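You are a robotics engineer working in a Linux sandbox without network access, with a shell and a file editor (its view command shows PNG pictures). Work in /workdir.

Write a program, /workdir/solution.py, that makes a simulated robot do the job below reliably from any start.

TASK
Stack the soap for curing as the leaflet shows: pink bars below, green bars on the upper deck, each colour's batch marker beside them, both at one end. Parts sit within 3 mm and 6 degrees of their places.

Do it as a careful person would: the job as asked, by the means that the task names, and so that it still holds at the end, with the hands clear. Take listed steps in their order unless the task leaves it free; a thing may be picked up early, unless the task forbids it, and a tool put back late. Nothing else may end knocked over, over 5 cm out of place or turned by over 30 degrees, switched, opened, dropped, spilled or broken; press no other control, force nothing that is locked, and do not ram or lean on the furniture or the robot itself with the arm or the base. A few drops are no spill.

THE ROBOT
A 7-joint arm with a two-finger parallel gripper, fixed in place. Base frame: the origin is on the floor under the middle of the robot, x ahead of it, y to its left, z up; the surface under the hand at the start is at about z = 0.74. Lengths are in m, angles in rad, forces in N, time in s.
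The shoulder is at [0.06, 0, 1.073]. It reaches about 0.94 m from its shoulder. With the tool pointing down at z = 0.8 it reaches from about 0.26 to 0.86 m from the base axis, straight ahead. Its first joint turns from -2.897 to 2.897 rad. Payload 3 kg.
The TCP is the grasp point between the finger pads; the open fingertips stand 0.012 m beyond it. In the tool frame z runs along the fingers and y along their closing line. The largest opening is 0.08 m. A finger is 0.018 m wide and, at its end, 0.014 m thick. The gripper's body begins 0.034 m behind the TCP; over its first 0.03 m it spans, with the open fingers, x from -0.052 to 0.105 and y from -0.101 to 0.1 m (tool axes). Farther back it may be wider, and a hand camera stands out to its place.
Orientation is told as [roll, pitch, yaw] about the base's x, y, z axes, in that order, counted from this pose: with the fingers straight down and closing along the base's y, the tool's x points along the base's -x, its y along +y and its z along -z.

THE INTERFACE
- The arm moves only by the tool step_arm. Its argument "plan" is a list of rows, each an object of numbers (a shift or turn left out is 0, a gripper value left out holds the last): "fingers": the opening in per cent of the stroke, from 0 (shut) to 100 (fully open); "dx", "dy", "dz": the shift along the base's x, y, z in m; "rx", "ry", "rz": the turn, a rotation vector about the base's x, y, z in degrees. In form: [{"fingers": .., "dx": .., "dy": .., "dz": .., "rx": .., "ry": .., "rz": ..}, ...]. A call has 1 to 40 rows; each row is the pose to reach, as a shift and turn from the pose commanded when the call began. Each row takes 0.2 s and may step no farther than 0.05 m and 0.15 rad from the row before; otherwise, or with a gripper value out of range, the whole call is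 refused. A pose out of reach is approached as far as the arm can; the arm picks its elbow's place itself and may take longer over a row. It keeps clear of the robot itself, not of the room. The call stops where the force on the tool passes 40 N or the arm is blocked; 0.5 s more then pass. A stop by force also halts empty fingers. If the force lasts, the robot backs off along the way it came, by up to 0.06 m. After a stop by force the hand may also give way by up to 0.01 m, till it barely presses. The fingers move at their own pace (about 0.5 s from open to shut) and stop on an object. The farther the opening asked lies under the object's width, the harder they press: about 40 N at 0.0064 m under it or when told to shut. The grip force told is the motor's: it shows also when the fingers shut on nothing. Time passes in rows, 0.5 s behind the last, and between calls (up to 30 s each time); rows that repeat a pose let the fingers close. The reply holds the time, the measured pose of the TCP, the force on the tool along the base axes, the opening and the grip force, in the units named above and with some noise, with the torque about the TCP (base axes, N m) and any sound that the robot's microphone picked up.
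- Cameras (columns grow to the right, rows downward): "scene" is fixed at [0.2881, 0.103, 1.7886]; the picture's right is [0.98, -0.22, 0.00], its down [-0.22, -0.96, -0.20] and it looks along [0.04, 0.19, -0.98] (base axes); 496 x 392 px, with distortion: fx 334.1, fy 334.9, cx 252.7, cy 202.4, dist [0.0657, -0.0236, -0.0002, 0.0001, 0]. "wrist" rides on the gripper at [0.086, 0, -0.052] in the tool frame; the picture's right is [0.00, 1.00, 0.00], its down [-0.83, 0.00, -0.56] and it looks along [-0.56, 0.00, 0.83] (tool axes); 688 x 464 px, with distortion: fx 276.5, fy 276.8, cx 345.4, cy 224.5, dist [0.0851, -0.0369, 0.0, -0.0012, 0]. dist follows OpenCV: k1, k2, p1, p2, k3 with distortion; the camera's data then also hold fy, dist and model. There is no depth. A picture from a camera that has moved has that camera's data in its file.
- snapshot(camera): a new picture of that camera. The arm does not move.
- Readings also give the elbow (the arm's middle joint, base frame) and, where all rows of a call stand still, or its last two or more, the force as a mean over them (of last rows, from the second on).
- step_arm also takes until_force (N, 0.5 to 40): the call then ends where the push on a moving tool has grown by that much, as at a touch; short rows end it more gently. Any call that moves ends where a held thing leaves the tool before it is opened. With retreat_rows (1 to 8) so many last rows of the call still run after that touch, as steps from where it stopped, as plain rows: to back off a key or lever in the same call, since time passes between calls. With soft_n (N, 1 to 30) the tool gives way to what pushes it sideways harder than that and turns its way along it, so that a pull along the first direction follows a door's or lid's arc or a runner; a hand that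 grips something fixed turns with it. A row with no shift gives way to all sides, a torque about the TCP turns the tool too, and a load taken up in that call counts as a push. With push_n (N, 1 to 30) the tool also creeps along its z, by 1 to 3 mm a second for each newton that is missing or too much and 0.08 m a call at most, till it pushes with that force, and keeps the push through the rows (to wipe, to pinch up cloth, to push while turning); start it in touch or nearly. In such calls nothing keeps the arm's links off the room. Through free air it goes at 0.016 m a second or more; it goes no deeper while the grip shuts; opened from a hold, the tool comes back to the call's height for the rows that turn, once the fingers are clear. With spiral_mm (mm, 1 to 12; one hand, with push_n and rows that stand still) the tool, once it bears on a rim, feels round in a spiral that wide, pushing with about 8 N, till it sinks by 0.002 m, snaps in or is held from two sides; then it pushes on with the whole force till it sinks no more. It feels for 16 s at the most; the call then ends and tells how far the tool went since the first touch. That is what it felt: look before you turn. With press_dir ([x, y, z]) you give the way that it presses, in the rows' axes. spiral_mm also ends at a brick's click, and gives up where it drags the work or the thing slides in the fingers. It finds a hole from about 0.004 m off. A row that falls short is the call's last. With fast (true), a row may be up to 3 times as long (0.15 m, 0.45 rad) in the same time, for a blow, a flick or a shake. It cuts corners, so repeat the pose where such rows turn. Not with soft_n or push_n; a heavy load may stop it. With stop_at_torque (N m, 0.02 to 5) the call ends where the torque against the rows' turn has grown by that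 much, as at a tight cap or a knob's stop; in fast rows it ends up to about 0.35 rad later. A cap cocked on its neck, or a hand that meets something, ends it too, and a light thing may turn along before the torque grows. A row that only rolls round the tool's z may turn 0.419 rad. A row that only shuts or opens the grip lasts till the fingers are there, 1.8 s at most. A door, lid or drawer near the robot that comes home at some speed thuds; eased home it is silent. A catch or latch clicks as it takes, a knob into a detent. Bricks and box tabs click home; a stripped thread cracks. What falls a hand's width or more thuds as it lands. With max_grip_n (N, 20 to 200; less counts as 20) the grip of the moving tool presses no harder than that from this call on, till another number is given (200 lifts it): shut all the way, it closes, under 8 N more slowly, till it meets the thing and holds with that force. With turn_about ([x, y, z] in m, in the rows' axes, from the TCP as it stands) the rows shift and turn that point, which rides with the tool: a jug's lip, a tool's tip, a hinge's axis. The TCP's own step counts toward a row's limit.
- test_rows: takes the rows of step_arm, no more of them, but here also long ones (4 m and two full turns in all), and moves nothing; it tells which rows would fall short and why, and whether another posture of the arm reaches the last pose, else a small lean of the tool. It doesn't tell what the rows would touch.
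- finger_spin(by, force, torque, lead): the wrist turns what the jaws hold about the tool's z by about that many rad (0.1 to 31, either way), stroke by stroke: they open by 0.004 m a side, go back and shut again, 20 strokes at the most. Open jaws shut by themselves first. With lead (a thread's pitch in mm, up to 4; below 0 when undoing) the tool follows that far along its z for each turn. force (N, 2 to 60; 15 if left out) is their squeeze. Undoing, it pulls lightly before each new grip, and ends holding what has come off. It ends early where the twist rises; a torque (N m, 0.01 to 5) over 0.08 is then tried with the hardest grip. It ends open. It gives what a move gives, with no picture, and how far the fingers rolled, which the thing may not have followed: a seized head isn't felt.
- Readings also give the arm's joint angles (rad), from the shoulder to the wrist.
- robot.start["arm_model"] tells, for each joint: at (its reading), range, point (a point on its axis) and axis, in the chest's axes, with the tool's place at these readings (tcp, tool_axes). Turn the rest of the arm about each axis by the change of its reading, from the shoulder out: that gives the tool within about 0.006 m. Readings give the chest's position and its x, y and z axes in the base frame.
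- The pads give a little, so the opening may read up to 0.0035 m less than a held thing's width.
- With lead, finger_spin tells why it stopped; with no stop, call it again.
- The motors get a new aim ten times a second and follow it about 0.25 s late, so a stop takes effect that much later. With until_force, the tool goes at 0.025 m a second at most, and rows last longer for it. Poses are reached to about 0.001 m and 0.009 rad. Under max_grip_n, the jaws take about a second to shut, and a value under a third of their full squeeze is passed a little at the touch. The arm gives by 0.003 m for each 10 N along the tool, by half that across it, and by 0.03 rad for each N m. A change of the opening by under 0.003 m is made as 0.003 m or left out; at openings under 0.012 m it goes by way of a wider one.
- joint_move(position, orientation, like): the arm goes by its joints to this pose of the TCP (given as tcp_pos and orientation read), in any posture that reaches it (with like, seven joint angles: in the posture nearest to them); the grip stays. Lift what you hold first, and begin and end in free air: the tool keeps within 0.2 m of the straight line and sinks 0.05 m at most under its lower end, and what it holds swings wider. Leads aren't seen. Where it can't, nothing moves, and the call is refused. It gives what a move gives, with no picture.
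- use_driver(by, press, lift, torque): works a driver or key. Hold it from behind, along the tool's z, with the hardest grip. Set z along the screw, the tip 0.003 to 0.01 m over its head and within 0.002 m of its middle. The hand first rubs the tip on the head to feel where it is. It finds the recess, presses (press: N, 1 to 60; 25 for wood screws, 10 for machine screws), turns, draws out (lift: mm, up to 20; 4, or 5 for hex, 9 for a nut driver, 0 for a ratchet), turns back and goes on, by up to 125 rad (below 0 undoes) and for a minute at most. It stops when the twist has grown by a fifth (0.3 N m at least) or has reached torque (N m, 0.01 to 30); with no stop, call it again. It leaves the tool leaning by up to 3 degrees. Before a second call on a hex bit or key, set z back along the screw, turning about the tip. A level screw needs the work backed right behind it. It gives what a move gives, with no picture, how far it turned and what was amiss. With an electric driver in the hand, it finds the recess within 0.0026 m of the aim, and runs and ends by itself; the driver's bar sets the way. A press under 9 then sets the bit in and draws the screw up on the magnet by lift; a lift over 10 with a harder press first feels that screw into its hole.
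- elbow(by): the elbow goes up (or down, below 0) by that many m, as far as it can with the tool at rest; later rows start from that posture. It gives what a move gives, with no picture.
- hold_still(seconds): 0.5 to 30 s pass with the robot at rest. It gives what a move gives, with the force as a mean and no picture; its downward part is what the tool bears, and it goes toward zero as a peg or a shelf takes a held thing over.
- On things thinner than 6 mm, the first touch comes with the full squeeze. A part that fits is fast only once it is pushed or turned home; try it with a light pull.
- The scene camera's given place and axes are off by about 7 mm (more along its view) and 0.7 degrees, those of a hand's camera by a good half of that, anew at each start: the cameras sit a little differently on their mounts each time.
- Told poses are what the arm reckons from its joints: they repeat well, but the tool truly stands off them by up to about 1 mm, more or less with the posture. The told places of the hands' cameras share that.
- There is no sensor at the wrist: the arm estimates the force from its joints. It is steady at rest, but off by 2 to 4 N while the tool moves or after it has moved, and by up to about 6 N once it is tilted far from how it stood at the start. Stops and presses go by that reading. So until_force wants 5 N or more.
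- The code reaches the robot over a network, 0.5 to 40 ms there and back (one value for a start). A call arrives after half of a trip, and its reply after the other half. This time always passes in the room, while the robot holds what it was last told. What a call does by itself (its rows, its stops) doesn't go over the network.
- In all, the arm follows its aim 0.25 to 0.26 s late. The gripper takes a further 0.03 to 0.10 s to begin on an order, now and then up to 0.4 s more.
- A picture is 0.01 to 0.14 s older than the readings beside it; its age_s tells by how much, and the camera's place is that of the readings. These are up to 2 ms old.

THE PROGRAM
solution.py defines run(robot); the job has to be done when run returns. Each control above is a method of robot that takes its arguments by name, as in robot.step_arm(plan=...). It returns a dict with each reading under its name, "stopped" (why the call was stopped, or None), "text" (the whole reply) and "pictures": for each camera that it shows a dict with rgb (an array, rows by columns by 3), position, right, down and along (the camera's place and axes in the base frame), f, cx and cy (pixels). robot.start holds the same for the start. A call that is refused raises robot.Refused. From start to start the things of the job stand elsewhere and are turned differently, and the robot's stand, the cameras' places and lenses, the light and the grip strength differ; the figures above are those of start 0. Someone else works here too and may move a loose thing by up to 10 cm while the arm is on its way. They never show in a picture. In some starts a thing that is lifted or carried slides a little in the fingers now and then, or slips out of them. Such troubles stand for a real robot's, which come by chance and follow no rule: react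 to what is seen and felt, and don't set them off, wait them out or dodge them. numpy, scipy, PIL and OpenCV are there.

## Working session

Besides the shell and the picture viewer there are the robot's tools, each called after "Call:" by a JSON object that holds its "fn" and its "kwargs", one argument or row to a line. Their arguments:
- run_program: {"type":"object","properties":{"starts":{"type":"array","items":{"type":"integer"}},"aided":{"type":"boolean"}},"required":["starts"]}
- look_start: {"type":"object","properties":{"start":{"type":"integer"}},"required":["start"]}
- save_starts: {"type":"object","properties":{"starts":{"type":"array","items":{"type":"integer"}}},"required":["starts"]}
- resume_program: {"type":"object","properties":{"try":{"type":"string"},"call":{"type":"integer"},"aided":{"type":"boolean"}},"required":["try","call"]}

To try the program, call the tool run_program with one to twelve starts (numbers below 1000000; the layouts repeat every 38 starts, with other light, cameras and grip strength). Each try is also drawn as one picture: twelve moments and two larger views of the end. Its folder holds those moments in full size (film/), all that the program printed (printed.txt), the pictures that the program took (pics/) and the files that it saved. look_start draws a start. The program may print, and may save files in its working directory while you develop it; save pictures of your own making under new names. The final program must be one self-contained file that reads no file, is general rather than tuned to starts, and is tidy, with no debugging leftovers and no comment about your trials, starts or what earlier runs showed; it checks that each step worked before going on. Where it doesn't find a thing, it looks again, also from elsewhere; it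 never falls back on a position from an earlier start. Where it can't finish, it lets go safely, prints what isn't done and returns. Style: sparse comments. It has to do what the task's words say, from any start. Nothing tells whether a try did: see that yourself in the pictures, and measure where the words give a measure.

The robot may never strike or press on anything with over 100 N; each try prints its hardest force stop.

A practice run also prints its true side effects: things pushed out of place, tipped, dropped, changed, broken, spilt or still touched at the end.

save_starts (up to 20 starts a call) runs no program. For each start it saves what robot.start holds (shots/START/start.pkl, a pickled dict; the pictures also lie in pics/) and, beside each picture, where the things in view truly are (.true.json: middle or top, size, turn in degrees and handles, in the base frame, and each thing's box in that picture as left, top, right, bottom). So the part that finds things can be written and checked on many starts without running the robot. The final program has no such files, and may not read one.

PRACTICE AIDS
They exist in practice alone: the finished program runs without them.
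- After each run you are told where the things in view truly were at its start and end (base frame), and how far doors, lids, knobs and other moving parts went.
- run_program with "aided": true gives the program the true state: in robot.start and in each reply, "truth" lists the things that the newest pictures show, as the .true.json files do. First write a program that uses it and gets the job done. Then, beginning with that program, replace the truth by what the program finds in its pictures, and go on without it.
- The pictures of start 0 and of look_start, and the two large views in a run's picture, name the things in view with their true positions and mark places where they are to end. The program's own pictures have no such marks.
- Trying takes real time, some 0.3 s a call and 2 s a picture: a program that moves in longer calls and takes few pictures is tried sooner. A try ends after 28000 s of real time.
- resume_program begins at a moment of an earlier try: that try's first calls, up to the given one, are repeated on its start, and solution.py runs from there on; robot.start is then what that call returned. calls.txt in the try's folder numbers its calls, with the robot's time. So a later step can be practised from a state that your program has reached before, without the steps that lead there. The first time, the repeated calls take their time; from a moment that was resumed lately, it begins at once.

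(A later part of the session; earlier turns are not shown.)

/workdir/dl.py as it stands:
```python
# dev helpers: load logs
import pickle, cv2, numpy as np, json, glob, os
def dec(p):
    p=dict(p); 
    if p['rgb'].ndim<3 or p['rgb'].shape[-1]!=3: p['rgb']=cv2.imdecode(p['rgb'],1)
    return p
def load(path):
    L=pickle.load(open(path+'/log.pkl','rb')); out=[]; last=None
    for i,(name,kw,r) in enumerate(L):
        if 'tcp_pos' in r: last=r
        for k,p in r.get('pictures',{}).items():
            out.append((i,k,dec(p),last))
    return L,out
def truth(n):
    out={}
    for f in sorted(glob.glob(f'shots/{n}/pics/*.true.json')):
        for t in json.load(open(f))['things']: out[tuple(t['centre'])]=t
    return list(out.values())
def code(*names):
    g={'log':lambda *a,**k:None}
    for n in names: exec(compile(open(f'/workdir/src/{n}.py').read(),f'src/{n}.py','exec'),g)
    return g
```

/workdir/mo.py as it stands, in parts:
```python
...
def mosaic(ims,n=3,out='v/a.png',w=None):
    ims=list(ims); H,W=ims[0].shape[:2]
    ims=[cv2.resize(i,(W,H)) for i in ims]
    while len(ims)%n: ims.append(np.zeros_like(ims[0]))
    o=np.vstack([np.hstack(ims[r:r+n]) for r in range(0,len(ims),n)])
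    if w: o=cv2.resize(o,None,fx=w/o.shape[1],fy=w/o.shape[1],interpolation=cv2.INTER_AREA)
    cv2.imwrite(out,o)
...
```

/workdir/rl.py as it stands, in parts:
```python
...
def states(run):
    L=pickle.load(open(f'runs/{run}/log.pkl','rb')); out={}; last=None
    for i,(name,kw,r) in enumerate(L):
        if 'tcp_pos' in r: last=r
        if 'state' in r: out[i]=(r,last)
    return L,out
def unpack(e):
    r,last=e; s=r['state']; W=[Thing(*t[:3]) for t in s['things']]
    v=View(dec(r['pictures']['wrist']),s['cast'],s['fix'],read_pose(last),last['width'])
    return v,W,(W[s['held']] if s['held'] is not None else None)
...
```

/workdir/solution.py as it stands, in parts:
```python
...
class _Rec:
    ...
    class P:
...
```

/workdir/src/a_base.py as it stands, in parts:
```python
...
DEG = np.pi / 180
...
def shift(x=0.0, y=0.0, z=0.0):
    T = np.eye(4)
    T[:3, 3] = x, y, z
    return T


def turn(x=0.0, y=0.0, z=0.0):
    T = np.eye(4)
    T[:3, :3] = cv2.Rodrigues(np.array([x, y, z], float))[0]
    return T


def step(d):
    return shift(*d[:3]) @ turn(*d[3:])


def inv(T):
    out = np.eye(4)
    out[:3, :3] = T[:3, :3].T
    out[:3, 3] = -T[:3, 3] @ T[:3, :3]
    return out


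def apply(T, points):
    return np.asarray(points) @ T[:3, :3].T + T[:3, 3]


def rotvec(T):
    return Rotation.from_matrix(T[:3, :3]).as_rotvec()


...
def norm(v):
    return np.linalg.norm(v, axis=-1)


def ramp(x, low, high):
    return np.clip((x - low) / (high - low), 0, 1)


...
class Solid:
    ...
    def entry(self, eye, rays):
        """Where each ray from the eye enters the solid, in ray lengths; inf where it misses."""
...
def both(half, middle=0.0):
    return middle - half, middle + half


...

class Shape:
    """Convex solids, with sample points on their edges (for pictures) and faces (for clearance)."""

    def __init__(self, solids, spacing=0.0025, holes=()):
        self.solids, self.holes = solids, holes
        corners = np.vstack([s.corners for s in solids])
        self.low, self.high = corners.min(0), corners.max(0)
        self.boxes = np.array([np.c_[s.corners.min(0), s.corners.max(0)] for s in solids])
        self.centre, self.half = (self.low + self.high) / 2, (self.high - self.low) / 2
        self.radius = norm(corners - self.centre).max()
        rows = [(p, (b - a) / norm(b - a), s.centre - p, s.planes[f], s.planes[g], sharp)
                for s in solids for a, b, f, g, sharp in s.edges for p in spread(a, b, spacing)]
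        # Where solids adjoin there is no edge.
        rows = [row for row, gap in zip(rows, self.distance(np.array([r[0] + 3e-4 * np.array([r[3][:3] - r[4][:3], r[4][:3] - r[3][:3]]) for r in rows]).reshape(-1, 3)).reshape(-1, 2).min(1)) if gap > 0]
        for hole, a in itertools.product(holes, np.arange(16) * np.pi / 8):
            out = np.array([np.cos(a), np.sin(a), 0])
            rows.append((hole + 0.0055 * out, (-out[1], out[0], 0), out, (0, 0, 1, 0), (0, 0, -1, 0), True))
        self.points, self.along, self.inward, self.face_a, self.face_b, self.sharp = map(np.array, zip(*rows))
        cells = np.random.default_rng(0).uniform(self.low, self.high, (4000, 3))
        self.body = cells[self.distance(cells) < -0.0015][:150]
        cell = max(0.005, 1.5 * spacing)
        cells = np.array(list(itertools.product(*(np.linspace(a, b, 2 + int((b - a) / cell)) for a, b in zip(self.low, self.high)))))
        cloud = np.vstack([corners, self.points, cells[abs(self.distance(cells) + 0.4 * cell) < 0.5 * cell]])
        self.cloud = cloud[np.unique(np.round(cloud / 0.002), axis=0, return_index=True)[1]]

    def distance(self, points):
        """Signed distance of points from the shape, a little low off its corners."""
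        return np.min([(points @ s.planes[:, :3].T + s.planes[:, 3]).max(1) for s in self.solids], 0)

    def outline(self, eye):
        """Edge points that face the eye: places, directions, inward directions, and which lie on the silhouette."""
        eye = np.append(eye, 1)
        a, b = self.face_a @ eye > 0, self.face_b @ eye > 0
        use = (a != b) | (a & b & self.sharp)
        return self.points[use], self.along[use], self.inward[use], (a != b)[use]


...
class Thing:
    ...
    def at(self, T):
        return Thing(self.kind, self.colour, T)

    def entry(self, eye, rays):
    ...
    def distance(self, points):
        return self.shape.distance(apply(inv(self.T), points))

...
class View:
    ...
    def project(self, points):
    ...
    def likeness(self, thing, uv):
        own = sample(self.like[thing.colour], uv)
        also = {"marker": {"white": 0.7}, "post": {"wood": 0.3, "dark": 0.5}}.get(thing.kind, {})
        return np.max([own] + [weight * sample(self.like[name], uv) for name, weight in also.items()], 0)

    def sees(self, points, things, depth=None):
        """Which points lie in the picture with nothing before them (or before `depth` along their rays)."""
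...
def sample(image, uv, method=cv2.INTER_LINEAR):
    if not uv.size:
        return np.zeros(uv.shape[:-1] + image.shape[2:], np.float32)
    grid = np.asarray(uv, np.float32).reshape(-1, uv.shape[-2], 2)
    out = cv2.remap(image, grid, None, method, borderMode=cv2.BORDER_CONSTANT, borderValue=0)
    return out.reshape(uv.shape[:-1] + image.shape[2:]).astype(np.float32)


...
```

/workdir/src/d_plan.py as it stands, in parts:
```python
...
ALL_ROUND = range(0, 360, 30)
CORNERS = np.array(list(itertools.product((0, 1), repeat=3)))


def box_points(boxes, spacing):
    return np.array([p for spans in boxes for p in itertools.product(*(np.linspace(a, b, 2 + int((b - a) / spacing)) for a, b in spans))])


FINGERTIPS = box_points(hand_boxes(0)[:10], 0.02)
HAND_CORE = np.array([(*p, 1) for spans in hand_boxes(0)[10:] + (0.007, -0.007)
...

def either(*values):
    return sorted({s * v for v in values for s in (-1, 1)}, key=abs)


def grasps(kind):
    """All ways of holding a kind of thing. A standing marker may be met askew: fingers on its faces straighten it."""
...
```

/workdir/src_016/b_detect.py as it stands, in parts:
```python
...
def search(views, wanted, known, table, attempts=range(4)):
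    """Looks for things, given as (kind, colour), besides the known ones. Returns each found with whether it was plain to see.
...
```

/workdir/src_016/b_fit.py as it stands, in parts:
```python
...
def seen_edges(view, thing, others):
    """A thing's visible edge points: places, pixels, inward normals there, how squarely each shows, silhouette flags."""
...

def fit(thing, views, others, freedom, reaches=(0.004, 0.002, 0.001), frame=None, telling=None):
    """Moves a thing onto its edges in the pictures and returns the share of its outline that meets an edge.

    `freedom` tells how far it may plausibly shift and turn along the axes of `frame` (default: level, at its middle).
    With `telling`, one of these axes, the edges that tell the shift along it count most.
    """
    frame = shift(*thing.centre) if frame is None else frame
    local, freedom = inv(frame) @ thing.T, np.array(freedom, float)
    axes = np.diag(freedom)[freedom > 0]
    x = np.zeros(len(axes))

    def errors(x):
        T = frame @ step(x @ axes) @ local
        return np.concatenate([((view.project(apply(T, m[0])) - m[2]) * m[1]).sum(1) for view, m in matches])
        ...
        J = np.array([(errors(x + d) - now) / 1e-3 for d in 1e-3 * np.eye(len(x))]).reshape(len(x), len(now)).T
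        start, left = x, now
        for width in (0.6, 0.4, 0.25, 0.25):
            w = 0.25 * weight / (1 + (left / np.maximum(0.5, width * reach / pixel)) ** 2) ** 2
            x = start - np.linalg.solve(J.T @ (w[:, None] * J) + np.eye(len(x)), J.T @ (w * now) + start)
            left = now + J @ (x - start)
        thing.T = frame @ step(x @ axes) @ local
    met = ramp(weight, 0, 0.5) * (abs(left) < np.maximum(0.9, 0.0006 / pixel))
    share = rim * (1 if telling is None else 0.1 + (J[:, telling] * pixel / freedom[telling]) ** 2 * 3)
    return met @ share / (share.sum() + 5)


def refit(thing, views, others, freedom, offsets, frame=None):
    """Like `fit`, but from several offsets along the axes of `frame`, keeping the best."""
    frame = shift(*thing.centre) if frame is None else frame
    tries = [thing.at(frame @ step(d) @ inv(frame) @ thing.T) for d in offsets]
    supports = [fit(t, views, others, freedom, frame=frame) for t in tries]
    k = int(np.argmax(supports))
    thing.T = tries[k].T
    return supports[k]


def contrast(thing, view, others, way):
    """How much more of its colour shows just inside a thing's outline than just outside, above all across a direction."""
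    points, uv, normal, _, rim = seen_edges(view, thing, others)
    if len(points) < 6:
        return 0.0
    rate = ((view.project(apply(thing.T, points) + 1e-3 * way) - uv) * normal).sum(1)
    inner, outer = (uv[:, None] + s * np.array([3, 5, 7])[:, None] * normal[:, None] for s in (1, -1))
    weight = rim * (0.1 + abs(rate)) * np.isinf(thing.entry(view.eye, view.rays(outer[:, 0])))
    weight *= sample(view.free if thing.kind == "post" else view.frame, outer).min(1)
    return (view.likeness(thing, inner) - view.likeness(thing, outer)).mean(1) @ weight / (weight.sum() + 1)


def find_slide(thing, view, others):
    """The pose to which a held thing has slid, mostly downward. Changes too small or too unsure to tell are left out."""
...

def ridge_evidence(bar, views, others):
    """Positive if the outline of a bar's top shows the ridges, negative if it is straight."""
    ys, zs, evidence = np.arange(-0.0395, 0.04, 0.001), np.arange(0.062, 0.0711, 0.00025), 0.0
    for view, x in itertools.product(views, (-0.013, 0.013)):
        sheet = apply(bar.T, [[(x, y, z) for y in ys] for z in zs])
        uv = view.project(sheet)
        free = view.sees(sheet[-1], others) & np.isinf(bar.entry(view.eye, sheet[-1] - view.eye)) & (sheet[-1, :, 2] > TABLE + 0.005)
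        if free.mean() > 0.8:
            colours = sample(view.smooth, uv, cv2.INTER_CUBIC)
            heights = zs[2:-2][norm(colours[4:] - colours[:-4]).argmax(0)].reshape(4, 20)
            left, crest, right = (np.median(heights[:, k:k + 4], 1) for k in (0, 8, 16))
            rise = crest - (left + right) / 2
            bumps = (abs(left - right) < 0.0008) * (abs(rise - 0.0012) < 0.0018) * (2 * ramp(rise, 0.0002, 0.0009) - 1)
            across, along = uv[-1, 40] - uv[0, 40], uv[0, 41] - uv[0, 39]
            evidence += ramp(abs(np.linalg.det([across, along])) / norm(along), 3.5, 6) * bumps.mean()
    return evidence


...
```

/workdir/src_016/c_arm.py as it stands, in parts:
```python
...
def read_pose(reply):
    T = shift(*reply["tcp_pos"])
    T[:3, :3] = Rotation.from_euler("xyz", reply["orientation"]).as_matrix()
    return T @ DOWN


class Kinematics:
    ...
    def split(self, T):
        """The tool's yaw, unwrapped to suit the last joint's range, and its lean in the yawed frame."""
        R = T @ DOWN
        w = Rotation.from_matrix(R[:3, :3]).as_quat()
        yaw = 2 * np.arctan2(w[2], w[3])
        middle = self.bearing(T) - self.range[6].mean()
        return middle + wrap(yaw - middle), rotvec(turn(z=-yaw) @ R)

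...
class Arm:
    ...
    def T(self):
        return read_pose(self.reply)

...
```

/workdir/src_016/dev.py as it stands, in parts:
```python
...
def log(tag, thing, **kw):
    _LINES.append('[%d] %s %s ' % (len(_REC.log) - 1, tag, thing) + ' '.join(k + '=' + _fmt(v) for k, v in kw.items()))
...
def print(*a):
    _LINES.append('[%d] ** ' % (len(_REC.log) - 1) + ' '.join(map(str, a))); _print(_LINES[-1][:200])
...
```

View /workdir/v/a.png

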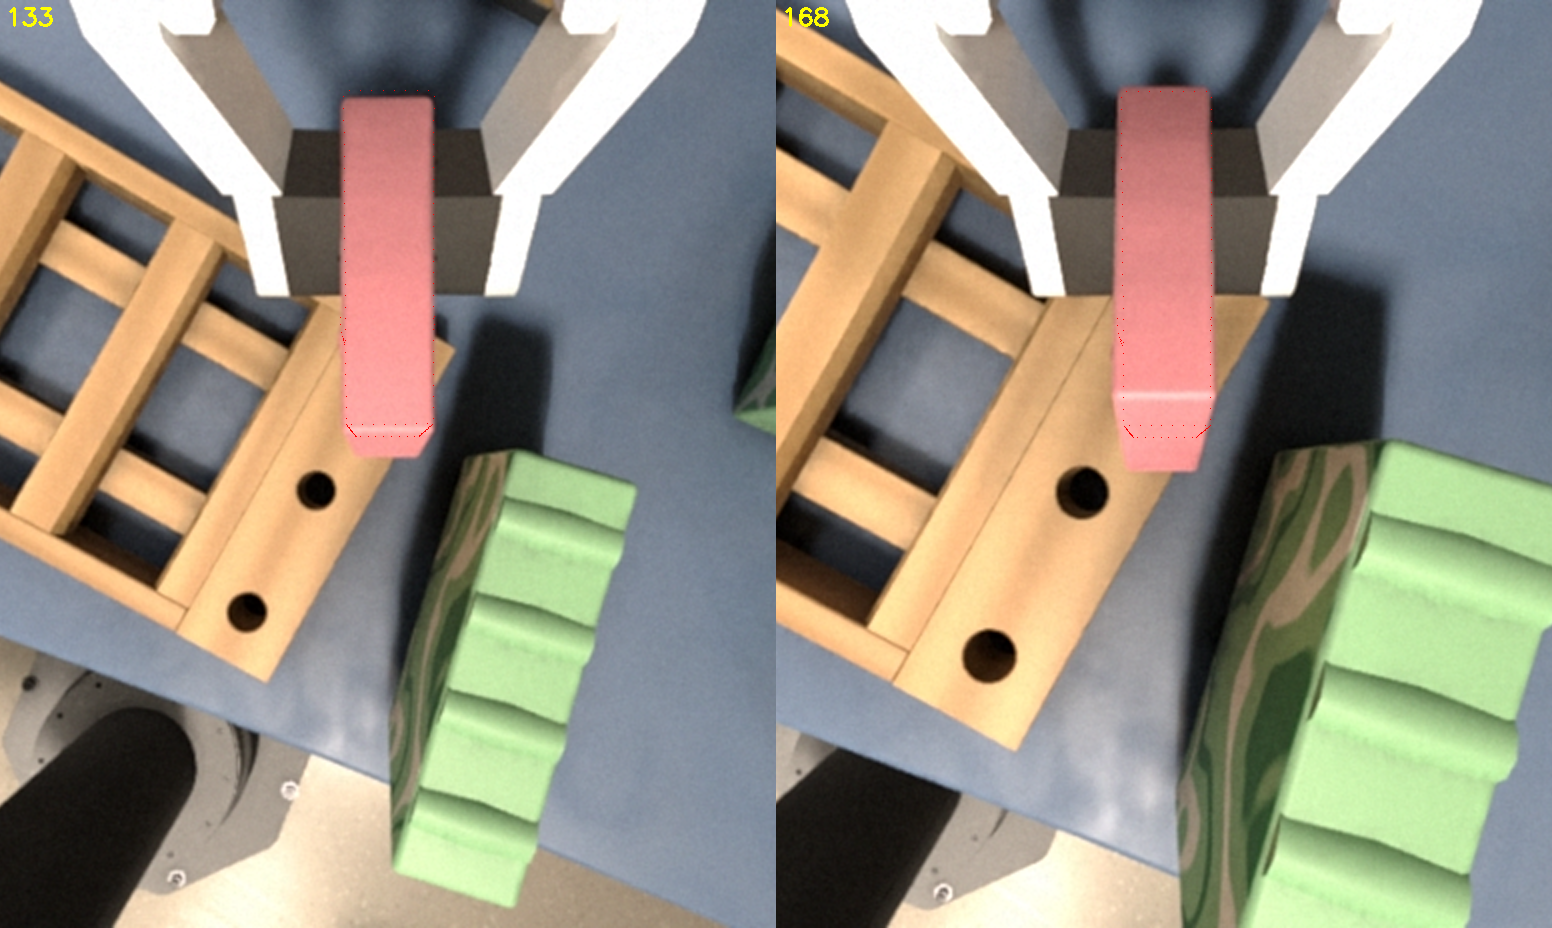

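```bash
cd /workdir; export OMP_NUM_THREADS=1 OPENBLAS_NUM_THREADS=1; cat mo.py; cat > t54.py <<'E'
# collect every in-hand picture: run, call, kind, and what the touch told afterwards
from rl import *
import re
out=[]
for run in sorted(os.listdir('runs')):
    if run[:3] not in('013','014','015','016') or not os.path.exists(f'runs/{run}/log.pkl'): continue
    L,S=states(run); lines=open(f'runs/{run}/log.txt').read().split('\n'); H=None
    for n,l in enumerate(lines):
        m=re.match(r'\[(\d+)\] load ',l)
        if m and int(m[1]) in S:
            i=int(m[1]); r,last=S[i]
            if r['state']['held'] is None: continue
            nxt=[x for x in lines[n+1:n+5] if re.search(r'\] (down|put|\*\*)',x)]
            prev=[x for x in lines[:n] if re.search(r'\] (grip|load) ',x)][-1]
            out.append(dict(run=run,i=i,e=(r,last),line=l,next=nxt,first='grip' in prev))
pickle.dump(out,open('held.pkl','wb')); print(len(out),Counter(o['e'][0]['state']['things'][o['e'][0]['state']['held']][0] for o in out))
E
python t54.py; ls -la held.pkl; cat > t55.py <<'E'
from rl import *
from mo import mosaic
H={(o['run'],o['i']):o for o in pickle.load(open('held.pkl','rb'))}
ims=[]
for a in sys.argv[1:]:
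    r,s,i=a.split(':'); o=H[f'{int(r):03d}_start{s}',int(i)]
    v,W,h=unpack(o['e']); oth=[t for t in W if t is not h]
    im=cv2.resize(v.rgb[::-1,::-1,::-1],None,fx=1.5,fy=1.5,interpolation=cv2.INTER_CUBIC); T=find_slide(h,v,oth); T=T[0] if isinstance(T,tuple) else T
    for t,c in((h,(0,255,255)),(h.at(T),(255,0,0))):
        w=apply(t.T,t.shape.outline(apply(inv(t.T),v.eye))[0]); w=w[v.sees(w,[t])]
        for x,y in (v.size-0.5-v.project(w))*1.5-0.5: cv2.circle(im,(round(x),round(y)),1,c,-1)
    im=im[:600,366:666].copy(); cv2.putText(im,a+' w%.1f'%(1000*v.opening),(5,590),0,0.6,(0,255,255),2); ims.append(im)
mosaic(ims,6)
E
python t55.py 16:86:132 16:86:137 16:86:177 16:86:180 16:86:191 16:86:203
```

```text
import sys,pickle,cv2,numpy as np
def mosaic(ims,n=3,out='v/a.png',w=None):
    ims=list(ims); H,W=ims[0].shape[:2]
    ims=[cv2.resize(i,(W,H)) for i in ims]
    while len(ims)%n: ims.append(np.zeros_like(ims[0]))
    o=np.vstack([np.hstack(ims[r:r+n]) for r in range(0,len(ims),n)])
    if w: o=cv2.resize(o,None,fx=w/o.shape[1],fy=w/o.shape[1],interpolation=cv2.INTER_AREA)
    cv2.imwrite(out,o)
if __name__=='__main__':
    L=pickle.load(open(sys.argv[1],'rb'))
    ims=[]
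    for i in map(int,sys.argv[2].split(',')):
        k,p=list(L[i]['pictures'].items())[0]
        im=p['rgb'][::-1,::-1,::-1].copy() if k=='wrist' else p['rgb'][...,::-1].copy()
        cv2.putText(im,str(i),(5,25),0,0.8,(0,255,255),2); ims.append(im)
    mosaic(ims,int(sys.argv[3]) if len(sys.argv)>3 else 3)
556 Counter({'bar': 288, 'post': 125, 'marker': 103, 'deck': 40})
-rw-r--r-- 1 agent agent 248932580 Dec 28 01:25 held.pkl
```

View /workdir/v/a.png

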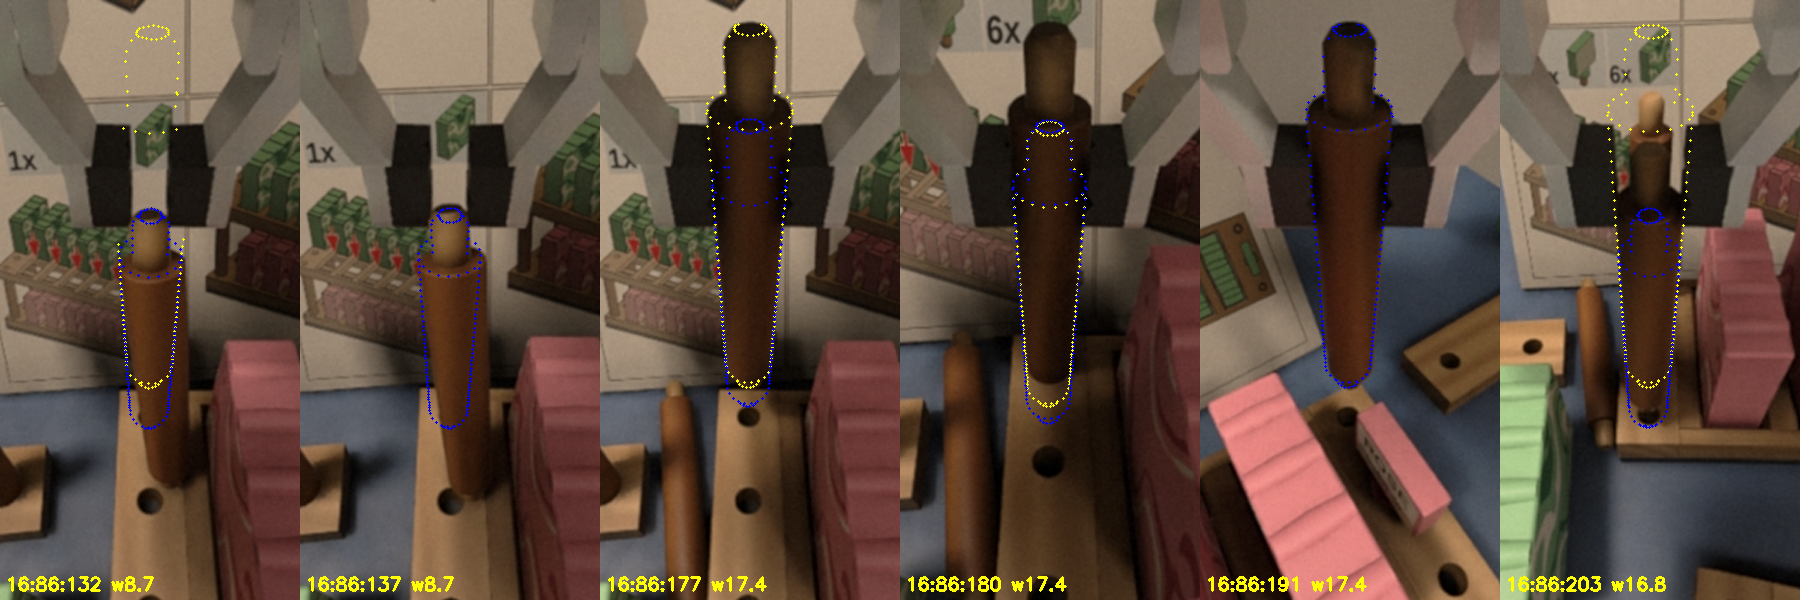

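```bash
cd /workdir; export OMP_NUM_THREADS=1 OPENBLAS_NUM_THREADS=1; cp -r src src_019; python - <<'E'
s=open('src/b_fit.py').read()
a=s.index('def contrast('); b=s.index('def ridge_evidence')
new='''def evidence(thing, view):
    """How many pixels of a held thing's outline speak for its pose, by edge and by colour, and how many there are."""
    points, uv, normal, square, rim = seen_edges(view, thing, [])
    if len(points) < 6:
        return 0.0, 1.0
    line = uv[:, None] + np.arange(-5, 6)[:, None] * normal[:, None]
    eye, rays = apply(inv(thing.T), view.eye), [view.rays(line[:, k]) @ thing.T[:3, :3] for k in (3, 7)]
    rim = rim & np.isinf(thing.entry(view.eye, rays[0] @ thing.T[:3, :3].T))
    coloured = np.isfinite(thing.shape.solids[0].entry(eye, rays[1]))
    colour, like = sample(view.smooth, line, cv2.INTER_CUBIC), view.likeness(thing, line)
    change = norm(colour[:, 2:] - colour[:, :-2]) / (colour[:, 1:-1].mean(-1) + 25)
    edge = ramp(change[:, 3:6].max(1) - 0.5 * np.minimum(change[:, 1], change[:, 7]), 0.03, 0.15)
    inner, outer = like[:, 8:].mean(1), like[:, :3].mean(1)
    known = sample(view.free if thing.kind == "post" else view.frame, line[:, :3]).min(1)
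    votes = np.where(rim, known * (edge - 0.5 + coloured * (inner - 0.5 * outer - 0.5)), 0.3 * edge * (inner > 0.5))
    length = thing.shape.spacing * square * view.f[0] / norm(apply(thing.T, points) - view.eye)
    return votes @ length, (rim * known) @ length + 1


def find_slide(thing, view):
    """The pose to which a held thing has slid and turned between the pads. Changes too small to tell are left out."""
    down = -view.tool[2, :3]
    frame = view.tool @ turn(y=np.arctan2(down[0], down[2]))
    twist = 0.05 if thing.kind == "marker" else 0.003

    def attempt(z, angle):
        trial = thing.at(frame @ step((z * angle / 2, 0, z, 0, angle, 0)) @ inv(frame) @ thing.T)
        fit(trial, [view], [], (0.003, 0.0007, 0.01, 0.005, 0.06, twist) if angle else (0.0003, 0.0007, 0.01, 0.005, 0.004, twist), frame=frame)
        change = inv(frame) @ trial.T @ inv(thing.T) @ frame
        d = np.r_[change[:3, 3], rotvec(change)]
        votes, length = evidence(trial, view)
        oddness = 10 * (abs(d[2]) > 0.0022) + 20 * bool(angle) + 40 * abs(d[4]) + 3000 * (abs(d[0] - d[2] * d[4] / 2) + max(0, -d[2] - 0.002))
        return votes - oddness, votes / length, d, angle

    slides = np.arange(0, 0.046, 0.003)
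    tries = [attempt(z, 0) for z in slides]
    tries += [attempt(z, a * DEG) for z in slides[::2] for a in either(*range(3, 50, 7))]
    log("tries", thing, tries=tries)
    score, support, d, pivoted = max(tries, key=lambda t: t[0])
    log("load", thing, first=tries[0][1], sup=support, gain=score - tries[0][0], d=1000 * d[:3], r=d[3:] / DEG)
    d = d * (bool(pivoted), 0, abs(d[2]) > 0.0022 or bool(pivoted), 0, bool(pivoted), abs(d[5]) > DEG)
    return frame @ step(d) @ inv(frame) @ thing.T


'''
open('src/b_fit.py','w').write(s[:a]+new+s[b:])
s=open('src/a_base.py').read()
s=s.replace("self.solids, self.holes = solids, holes","self.solids, self.spacing, self.holes = solids, spacing, holes")
s=s.replace('''def ramp(x, low, high):''','''def either(*values):
    return sorted({s * v for v in values for s in (-1, 1)}, key=abs)


def ramp(x, low, high):''')
open('src/a_base.py','w').write(s)
s=open('src/d_plan.py').read()
s=s.replace('''def either(*values):
    return sorted({s * v for v in values for s in (-1, 1)}, key=abs)


''','')
open('src/d_plan.py','w').write(s)
import pickle,os
H=pickle.load(open('held.pkl','rb')); os.makedirs('held',exist_ok=True)
for o in H: pickle.dump(o,open(f"held/{int(o['run'][:3])}:{o['run'][9:]}:{o['i']}.pkl",'wb'))
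os.remove('held.pkl')
E
cat > t55.py <<'E'
from rl import *
from mo import mosaic
ims=[]
for a in sys.argv[1:]:
    o=pickle.load(open(f'held/{a}.pkl','rb')); got={}
    find_slide.__globals__['log']=lambda tag,t,**k: got.update(k)
    v,W,h=unpack(o['e']); t0=time.time()
    im=cv2.resize(v.rgb[::-1,::-1,::-1],None,fx=1.5,fy=1.5,interpolation=cv2.INTER_CUBIC); T=find_slide(h,v); T=T[0] if isinstance(T,tuple) else T
    print(a,'%.1fs first %.2f sup %.2f gain %.0f'%(time.time()-t0,got['first'],got['sup'],got['gain']),np.round(got['d'],1),np.round(got['r'],1),[x.split('short=')[1][:5] for x in o['next'] if 'short=' in x])
    for t,c in((h,(0,255,255)),(h.at(T),(255,0,0))):
        w=apply(t.T,t.shape.outline(apply(inv(t.T),v.eye))[0]); w=w[v.sees(w,[t])]
        for x,y in (v.size-0.5-v.project(w))*1.5-0.5: cv2.circle(im,(round(x),round(y)),1,c,-1)
    im=im[:600,366:666].copy(); cv2.putText(im,a+' w%.1f'%(1000*v.opening),(5,590),0,0.6,(0,255,255),2); ims.append(im)
mosaic(ims,6)
E
python t55.py 16:86:132 16:86:137 16:86:177 16:86:180 16:86:191 16:86:203 16:82:133 16:82:138 16:82:150 16:82:162 16:82:168 16:86:206
```

```text
16:86:132 0.9s first 0.02 sup 0.24 gain 57 [-0.  -0.2 10.9] [ 0. -0. -0.] ['5.13 ', '3.83 ', '2.53 ']
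16:86:137 1.0s first 0.13 sup 0.18 gain 21 [-0.  -0.3  2.1] [ 0. -0. -0.] []
16:86:177 1.0s first 0.75 sup 0.66 gain 3 [-0.  -0.1  2. ] [0.1 0.  0. ] ['-16.8']
16:86:180 1.0s first 0.40 sup 0.67 gain 51 [ 0.3 -0.  -1.1] [-0.  -5.4 -0. ] []
16:86:191 1.0s first 0.73 sup 0.73 gain 0 [ 0.  -0.1 -0.2] [0.1 0.  0. ] ['-0.10']
16:86:203 1.0s first 0.24 sup 0.68 gain 117 [-0.   0.1 21. ] [-0. -0. -0.] ['-17.1']
16:82:133 0.9s first 0.72 sup 0.81 gain 26 [ 2.2  0.3 -2. ] [0.  4.9 0.2] ['9.24 ', '8.94 ', '8.54 ']
16:82:138 0.9s first 0.71 sup 0.89 gain 71 [ 2.4  0.2 -2.1] [-0.   6.2  0.4] ['8.44 ', '8.34 ', '8.24 ']
16:82:150 0.9s first 0.61 sup 0.90 gain 119 [ 2.1  0.1 -3.1] [-0.   9.6  0.4] ['7.24 ', '6.94 ', '6.24 ']
16:82:162 0.9s first 0.42 sup 0.89 gain 191 [ 1.8  0.5 -3.1] [-0.  15.2  0.2] ['5.74 ', '4.84 ', '4.34 ']
16:82:168 0.9s first 0.47 sup 0.88 gain 160 [ 1.2  0.4 -3.5] [-0.1 17.6  0.5] []
16:86:206 1.0s first 0.34 sup 0.52 gain 25 [ 0.4  0.3 -0.3] [-0.1 -4.1 -0. ] []
```

View /workdir/v/a.png

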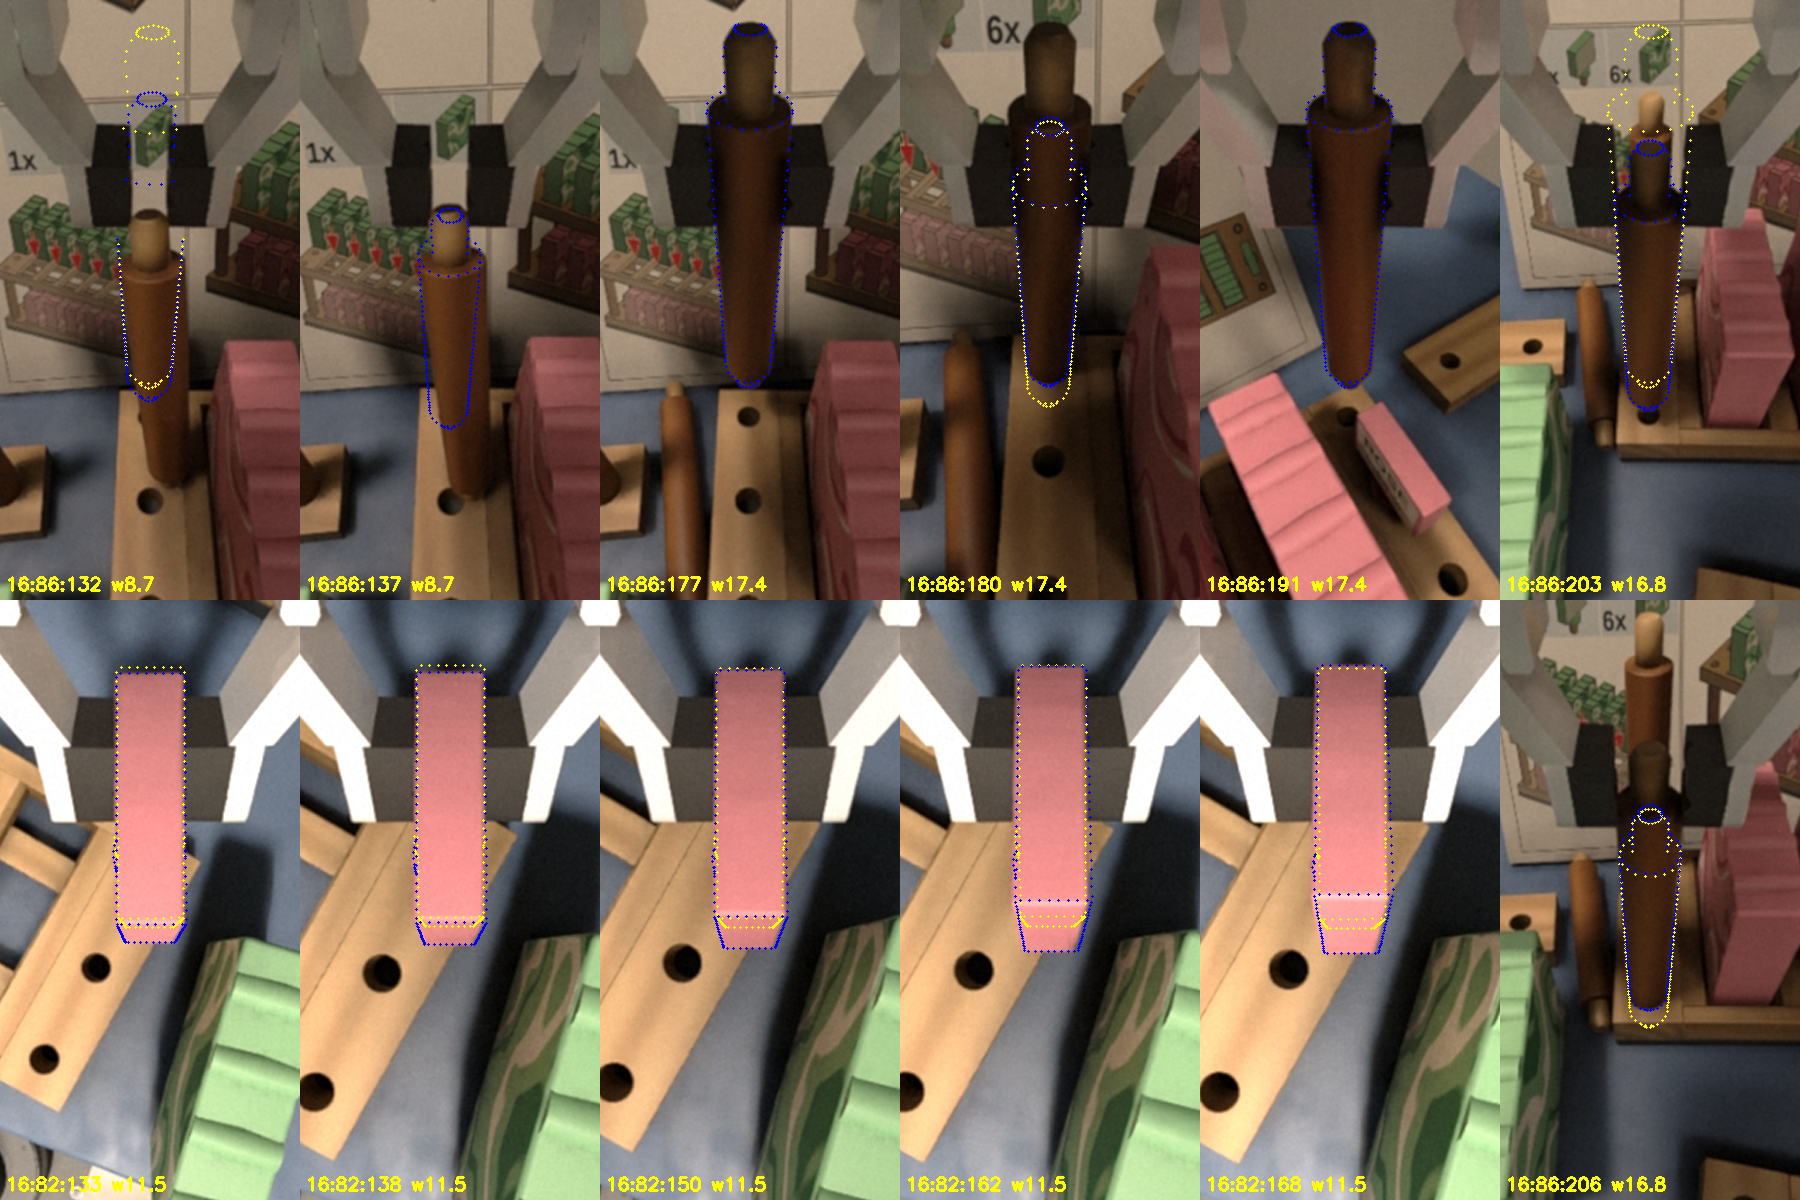

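```bash
cd /workdir; export OMP_NUM_THREADS=1 OPENBLAS_NUM_THREADS=1; python - <<'E'
s=open('src/b_fit.py').read()
a=s.index('def find_slide('); b=s.index('def ridge_evidence')
new='''def find_slide(thing, view):
    """The pose to which a thing has slid and turned from where it was gripped, and how well the picture bears that out."""
    down = -view.tool[2, :3]
    frame = view.tool @ turn(y=np.arctan2(down[0], down[2]))
    pads = apply(view.tool, box_points([(both(0.009), both(view.opening / 2), (-0.007, 0.012))], 0.003))
    dangling = thing.kind == "post" and view.opening < 0.013
    twist = 0.05 if thing.kind == "marker" else 0.003

    def attempt(x, z, pitch, roll=0.0):
        trial = thing.at(frame @ turn(roll, pitch) @ shift(x, 0, z) @ inv(frame) @ thing.T)
        loose = 1 if x or pitch or dangling else 0.1
        fit(trial, [view], [], (0.003 * loose, 0.0007, 0.01, 0.05 if dangling else 0.005, 0.06 * loose, twist), frame=frame)
        change = inv(frame) @ trial.T @ inv(thing.T) @ frame
        d = np.r_[change[:3, 3], rotvec(change)]
        votes, length = evidence(trial, view)
        oddness = 20 * loose + 8 * (d[2] > 0.0022) + 40 * abs(d[4]) + 3000 * (abs(d[0] - d[2] * d[4] / 2) + max(0, -d[2] - 0.002))
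        oddness += 1e5 * max(0, abs(trial.distance(pads).min() + 0.001) - 0.0015)
        # Changes too small to tell are left out.
        return votes - oddness, votes / length, d * ((1, 0, 1, dangling, 1, 1) if loose == 1 else (0, 0, abs(d[2]) > 0.0022, 0, 0, abs(d[5]) > DEG)), d

    slides, pitches = np.arange(0, 0.046, 0.003), np.array(either(*range(3, 50, 7))) * DEG
    tries = [attempt(0, z, 0) for z in slides] + [attempt(0, z, pitch) for z in slides[::2] for pitch in pitches]
    if dangling:
        tries += [attempt(0, z, pitch, roll * DEG) for z in slides[8:] for pitch in pitches[:8] for roll in either(3, 7)]
    elif max(tries, key=lambda t: t[0])[1] < 0.55:
        tries += [attempt(x, z, pitch) for x in either(0.005, 0.010) for z in slides[::2] - 0.003 for pitch in pitches[:10]]
    score, support, d, raw = max(tries, key=lambda t: t[0])
    log("load", thing, first=tries[0][1], sup=support, gain=score - tries[0][0], d=1000 * d[:3], r=d[3:] / DEG, n=len(tries), raw=1000 * raw[:3])
    return frame @ step(d) @ inv(frame) @ thing.T, support


'''
s=s[:a]+new+s[b:]
s=s.replace(", frame=None, telling=None):",", frame=None):").replace('''    With `telling`, one of these axes, the edges that tell the shift along it count most.
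''','').replace('''    share = rim * (1 if telling is None else 0.1 + (J[:, telling] * pixel / freedom[telling]) ** 2 * 3)
    return met @ share / (share.sum() + 5)''','''    return met @ rim / (rim.sum() + 5)''')
open('src/b_fit.py','w').write(s)
s=open('src/d_plan.py').read()
bp='''def box_points(boxes, spacing):
    return np.array([p for spans in boxes for p in itertools.product(*(np.linspace(a, b, 2 + int((b - a) / spacing)) for a, b in spans))])


'''
s=s.replace('\n\n'+bp,'\n',1) if False else s.replace(bp,'')
s=s.replace("CORNERS = np.array(list(itertools.product((0, 1), repeat=3)))\n\n\n","CORNERS = np.array(list(itertools.product((0, 1), repeat=3)))\n")
open('src/d_plan.py','w').write(s)
s=open('src/a_base.py').read()
s=s.replace('class Shape:',bp+'class Shape:',1)
s=s.replace("cells = np.array(list(itertools.product(*(np.linspace(a, b, 2 + int((b - a) / cell)) for a, b in zip(self.low, self.high)))))","cells = box_points([zip(self.low, self.high)], cell)")
open('src/a_base.py','w').write(s)
E
cat > hl.py <<'E'
from rl import *
KEYS=sorted((f[:-4] for f in os.listdir('held')),key=lambda k:tuple(map(int,k.split(':'))))
def case(a):
    o=pickle.load(open(f'held/{a}.pkl','rb')); k=KEYS.index(a); f=o
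    while not f['first']: k-=1; f=pickle.load(open(f'held/{KEYS[k]}.pkl','rb'))
    v,W,h=unpack(o['e']); s=f['e'][0]['state']; h.T=v.tool@inv(read_pose(f['e'][1]))@s['things'][s['held']][2]
    return o,v,h
def est(h,v):
    got={}; find_slide.__globals__['log']=lambda tag,t,**k: got.update(k); t0=time.time(); got['T']=find_slide(h,v)[0]; got['t']=time.time()-t0; return got
def txt(a,o,h,g):
    return f"{a} {h.kind[0]} {g['t']:.0f}s {g['first']:.2f}>{g['sup']:.2f} +{g['gain']:.0f} d={g['d'][0]:.1f},{g['d'][2]:.1f} r={g['r'][1]:.1f},{g['r'][2]:.1f} old="+','.join(o['line'].split('d=(')[1].replace(') r=(',' ').split()[k] for k in(0,2,4))+' '+' '.join(x.split('short=')[1].split()[0] for x in o['next'] if 'short=' in x)
E
cat > t55.py <<'E'
from hl import *
from mo import mosaic
ims=[]
for a in sys.argv[1:]:
    o,v,h=case(a); g=est(h,v); print(txt(a,o,h,g))
    im=cv2.resize(v.rgb[::-1,::-1,::-1],None,fx=1.3,fy=1.3,interpolation=cv2.INTER_CUBIC)
    for t,c in((h,(0,255,255)),(h.at(g['T']),(255,0,0))):
        w=apply(t.T,t.shape.outline(apply(inv(t.T),v.eye))[0]); w=w[v.sees(w,[t])]
        for x,y in (v.size-0.5-v.project(w))*1.3-0.5: cv2.circle(im,(round(x),round(y)),1,c,-1)
    im=im[:560,317:577].copy(); cv2.putText(im,a+' w%.1f'%(1000*v.opening),(5,550),0,0.6,(0,255,255),2); ims.append(im)
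mosaic(ims,6)
E
cat > t56.py <<'E'
from hl import *
import multiprocessing as mp
def f(a):
    o,v,h=case(a); g=est(h,v); g['txt']=txt(a,o,h,g); g['kind']=h.kind; g['isfirst']=o['first']; g['next']=o['next']; g['line']=o['line']; return a,g
with mp.Pool(2) as P: R=dict(P.map(f,KEYS,4))
pickle.dump(R,open('heldres.pkl','wb'))
E
python t55.py 16:86:132 16:86:137 16:86:177 16:86:180 16:86:203 16:86:206; (timeout 1500 python t56.py > t56.out 2>&1 &)
```

```text
16:86:132 p 3s 0.00>0.65 +742 d=8.7,34.7 r=12.0,0.0 old=-0.0,38.3,-0.0 5.13 3.83 2.53
16:86:137 p 3s -0.01>0.70 +750 d=11.0,34.0 r=17.2,0.2 old=0.0,-1.4,0.0 
16:86:177 p 1s 0.75>0.64 +531 d=-5.8,37.1 r=-8.9,-0.0 old=-0.0,16.7,0.0 -16.87
16:86:180 p 3s 0.69>0.53 +515 d=-6.5,37.9 r=-11.3,-0.0 old=-0.3,-0.4,4.6 
16:86:203 p 1s 0.24>0.59 +659 d=-2.1,38.4 r=-4.8,0.0 old=-0.4,38.8,-0.0 -17.11
16:86:206 p 3s 0.31>0.54 +612 d=-4.7,35.3 r=-1.4,-0.0 old=-0.1,3.5,0.0 
```

View /workdir/v/a.png

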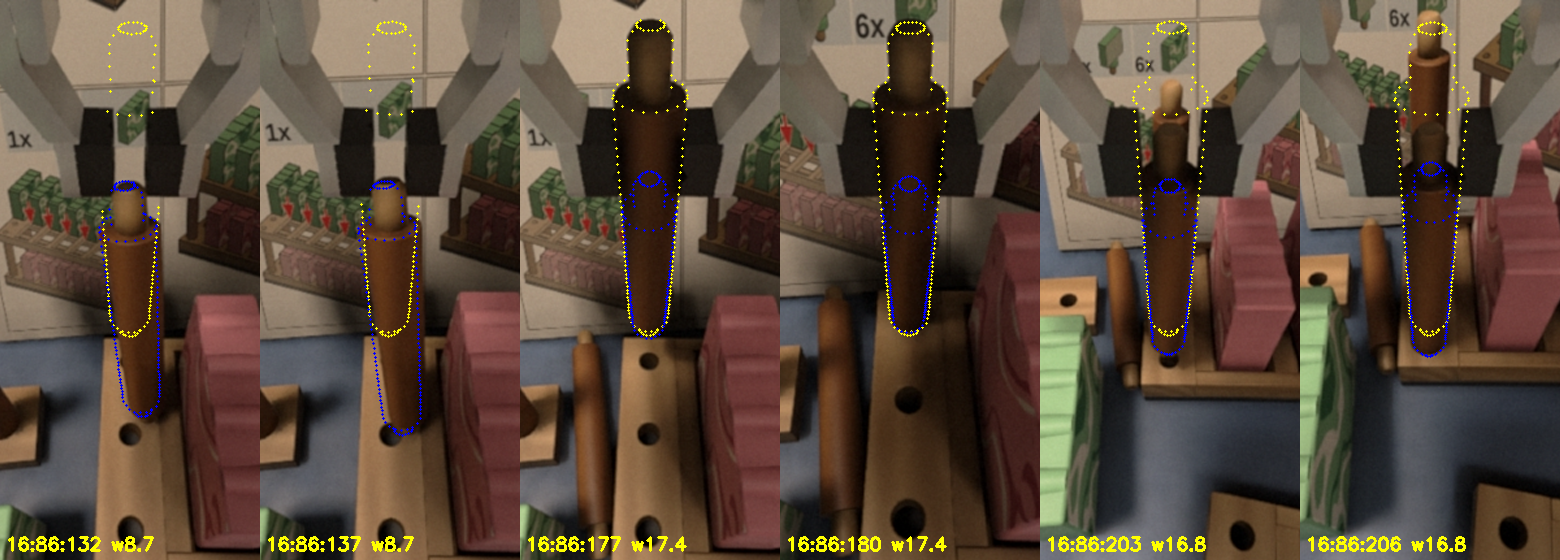

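```bash
cd /workdir; export OMP_NUM_THREADS=1 OPENBLAS_NUM_THREADS=1; pkill -f t56.py; python - <<'E'
s=open('src/b_fit.py').read()
s=s.replace("box_points([(both(0.009), both(view.opening / 2), (-0.007, 0.012))], 0.003))","box_points([(both(0.009), (y, y), (-0.007, 0.012)) for y in both(view.opening / 2)], 0.003))")
open('src/b_fit.py','w').write(s)
E
python t55.py 16:86:132 16:86:137 16:86:177 16:86:180 16:86:203 16:86:206; timeout 560 python t56.py
```

```text
16:86:132 p 3s 0.00>0.65 +467 d=9.4,34.4 r=12.7,0.0 old=-0.0,38.3,-0.0 5.13 3.83 2.53
16:86:137 p 3s -0.01>0.70 +501 d=11.0,34.0 r=17.2,0.2 old=0.0,-1.4,0.0 
16:86:177 p 1s 0.75>0.66 +0 d=-0.0,0.0 r=0.0,0.0 old=-0.0,16.7,0.0 -16.87
16:86:180 p 1s 0.69>0.69 +0 d=-0.0,-0.0 r=0.0,0.0 old=-0.3,-0.4,4.6 
16:86:203 p 1s 0.24>0.68 +118 d=-0.0,21.0 r=-0.0,-0.0 old=-0.4,38.8,-0.0 -17.11
16:86:206 p 1s 0.31>0.63 +78 d=-0.0,20.5 r=0.0,-0.0 old=-0.1,3.5,0.0 
```

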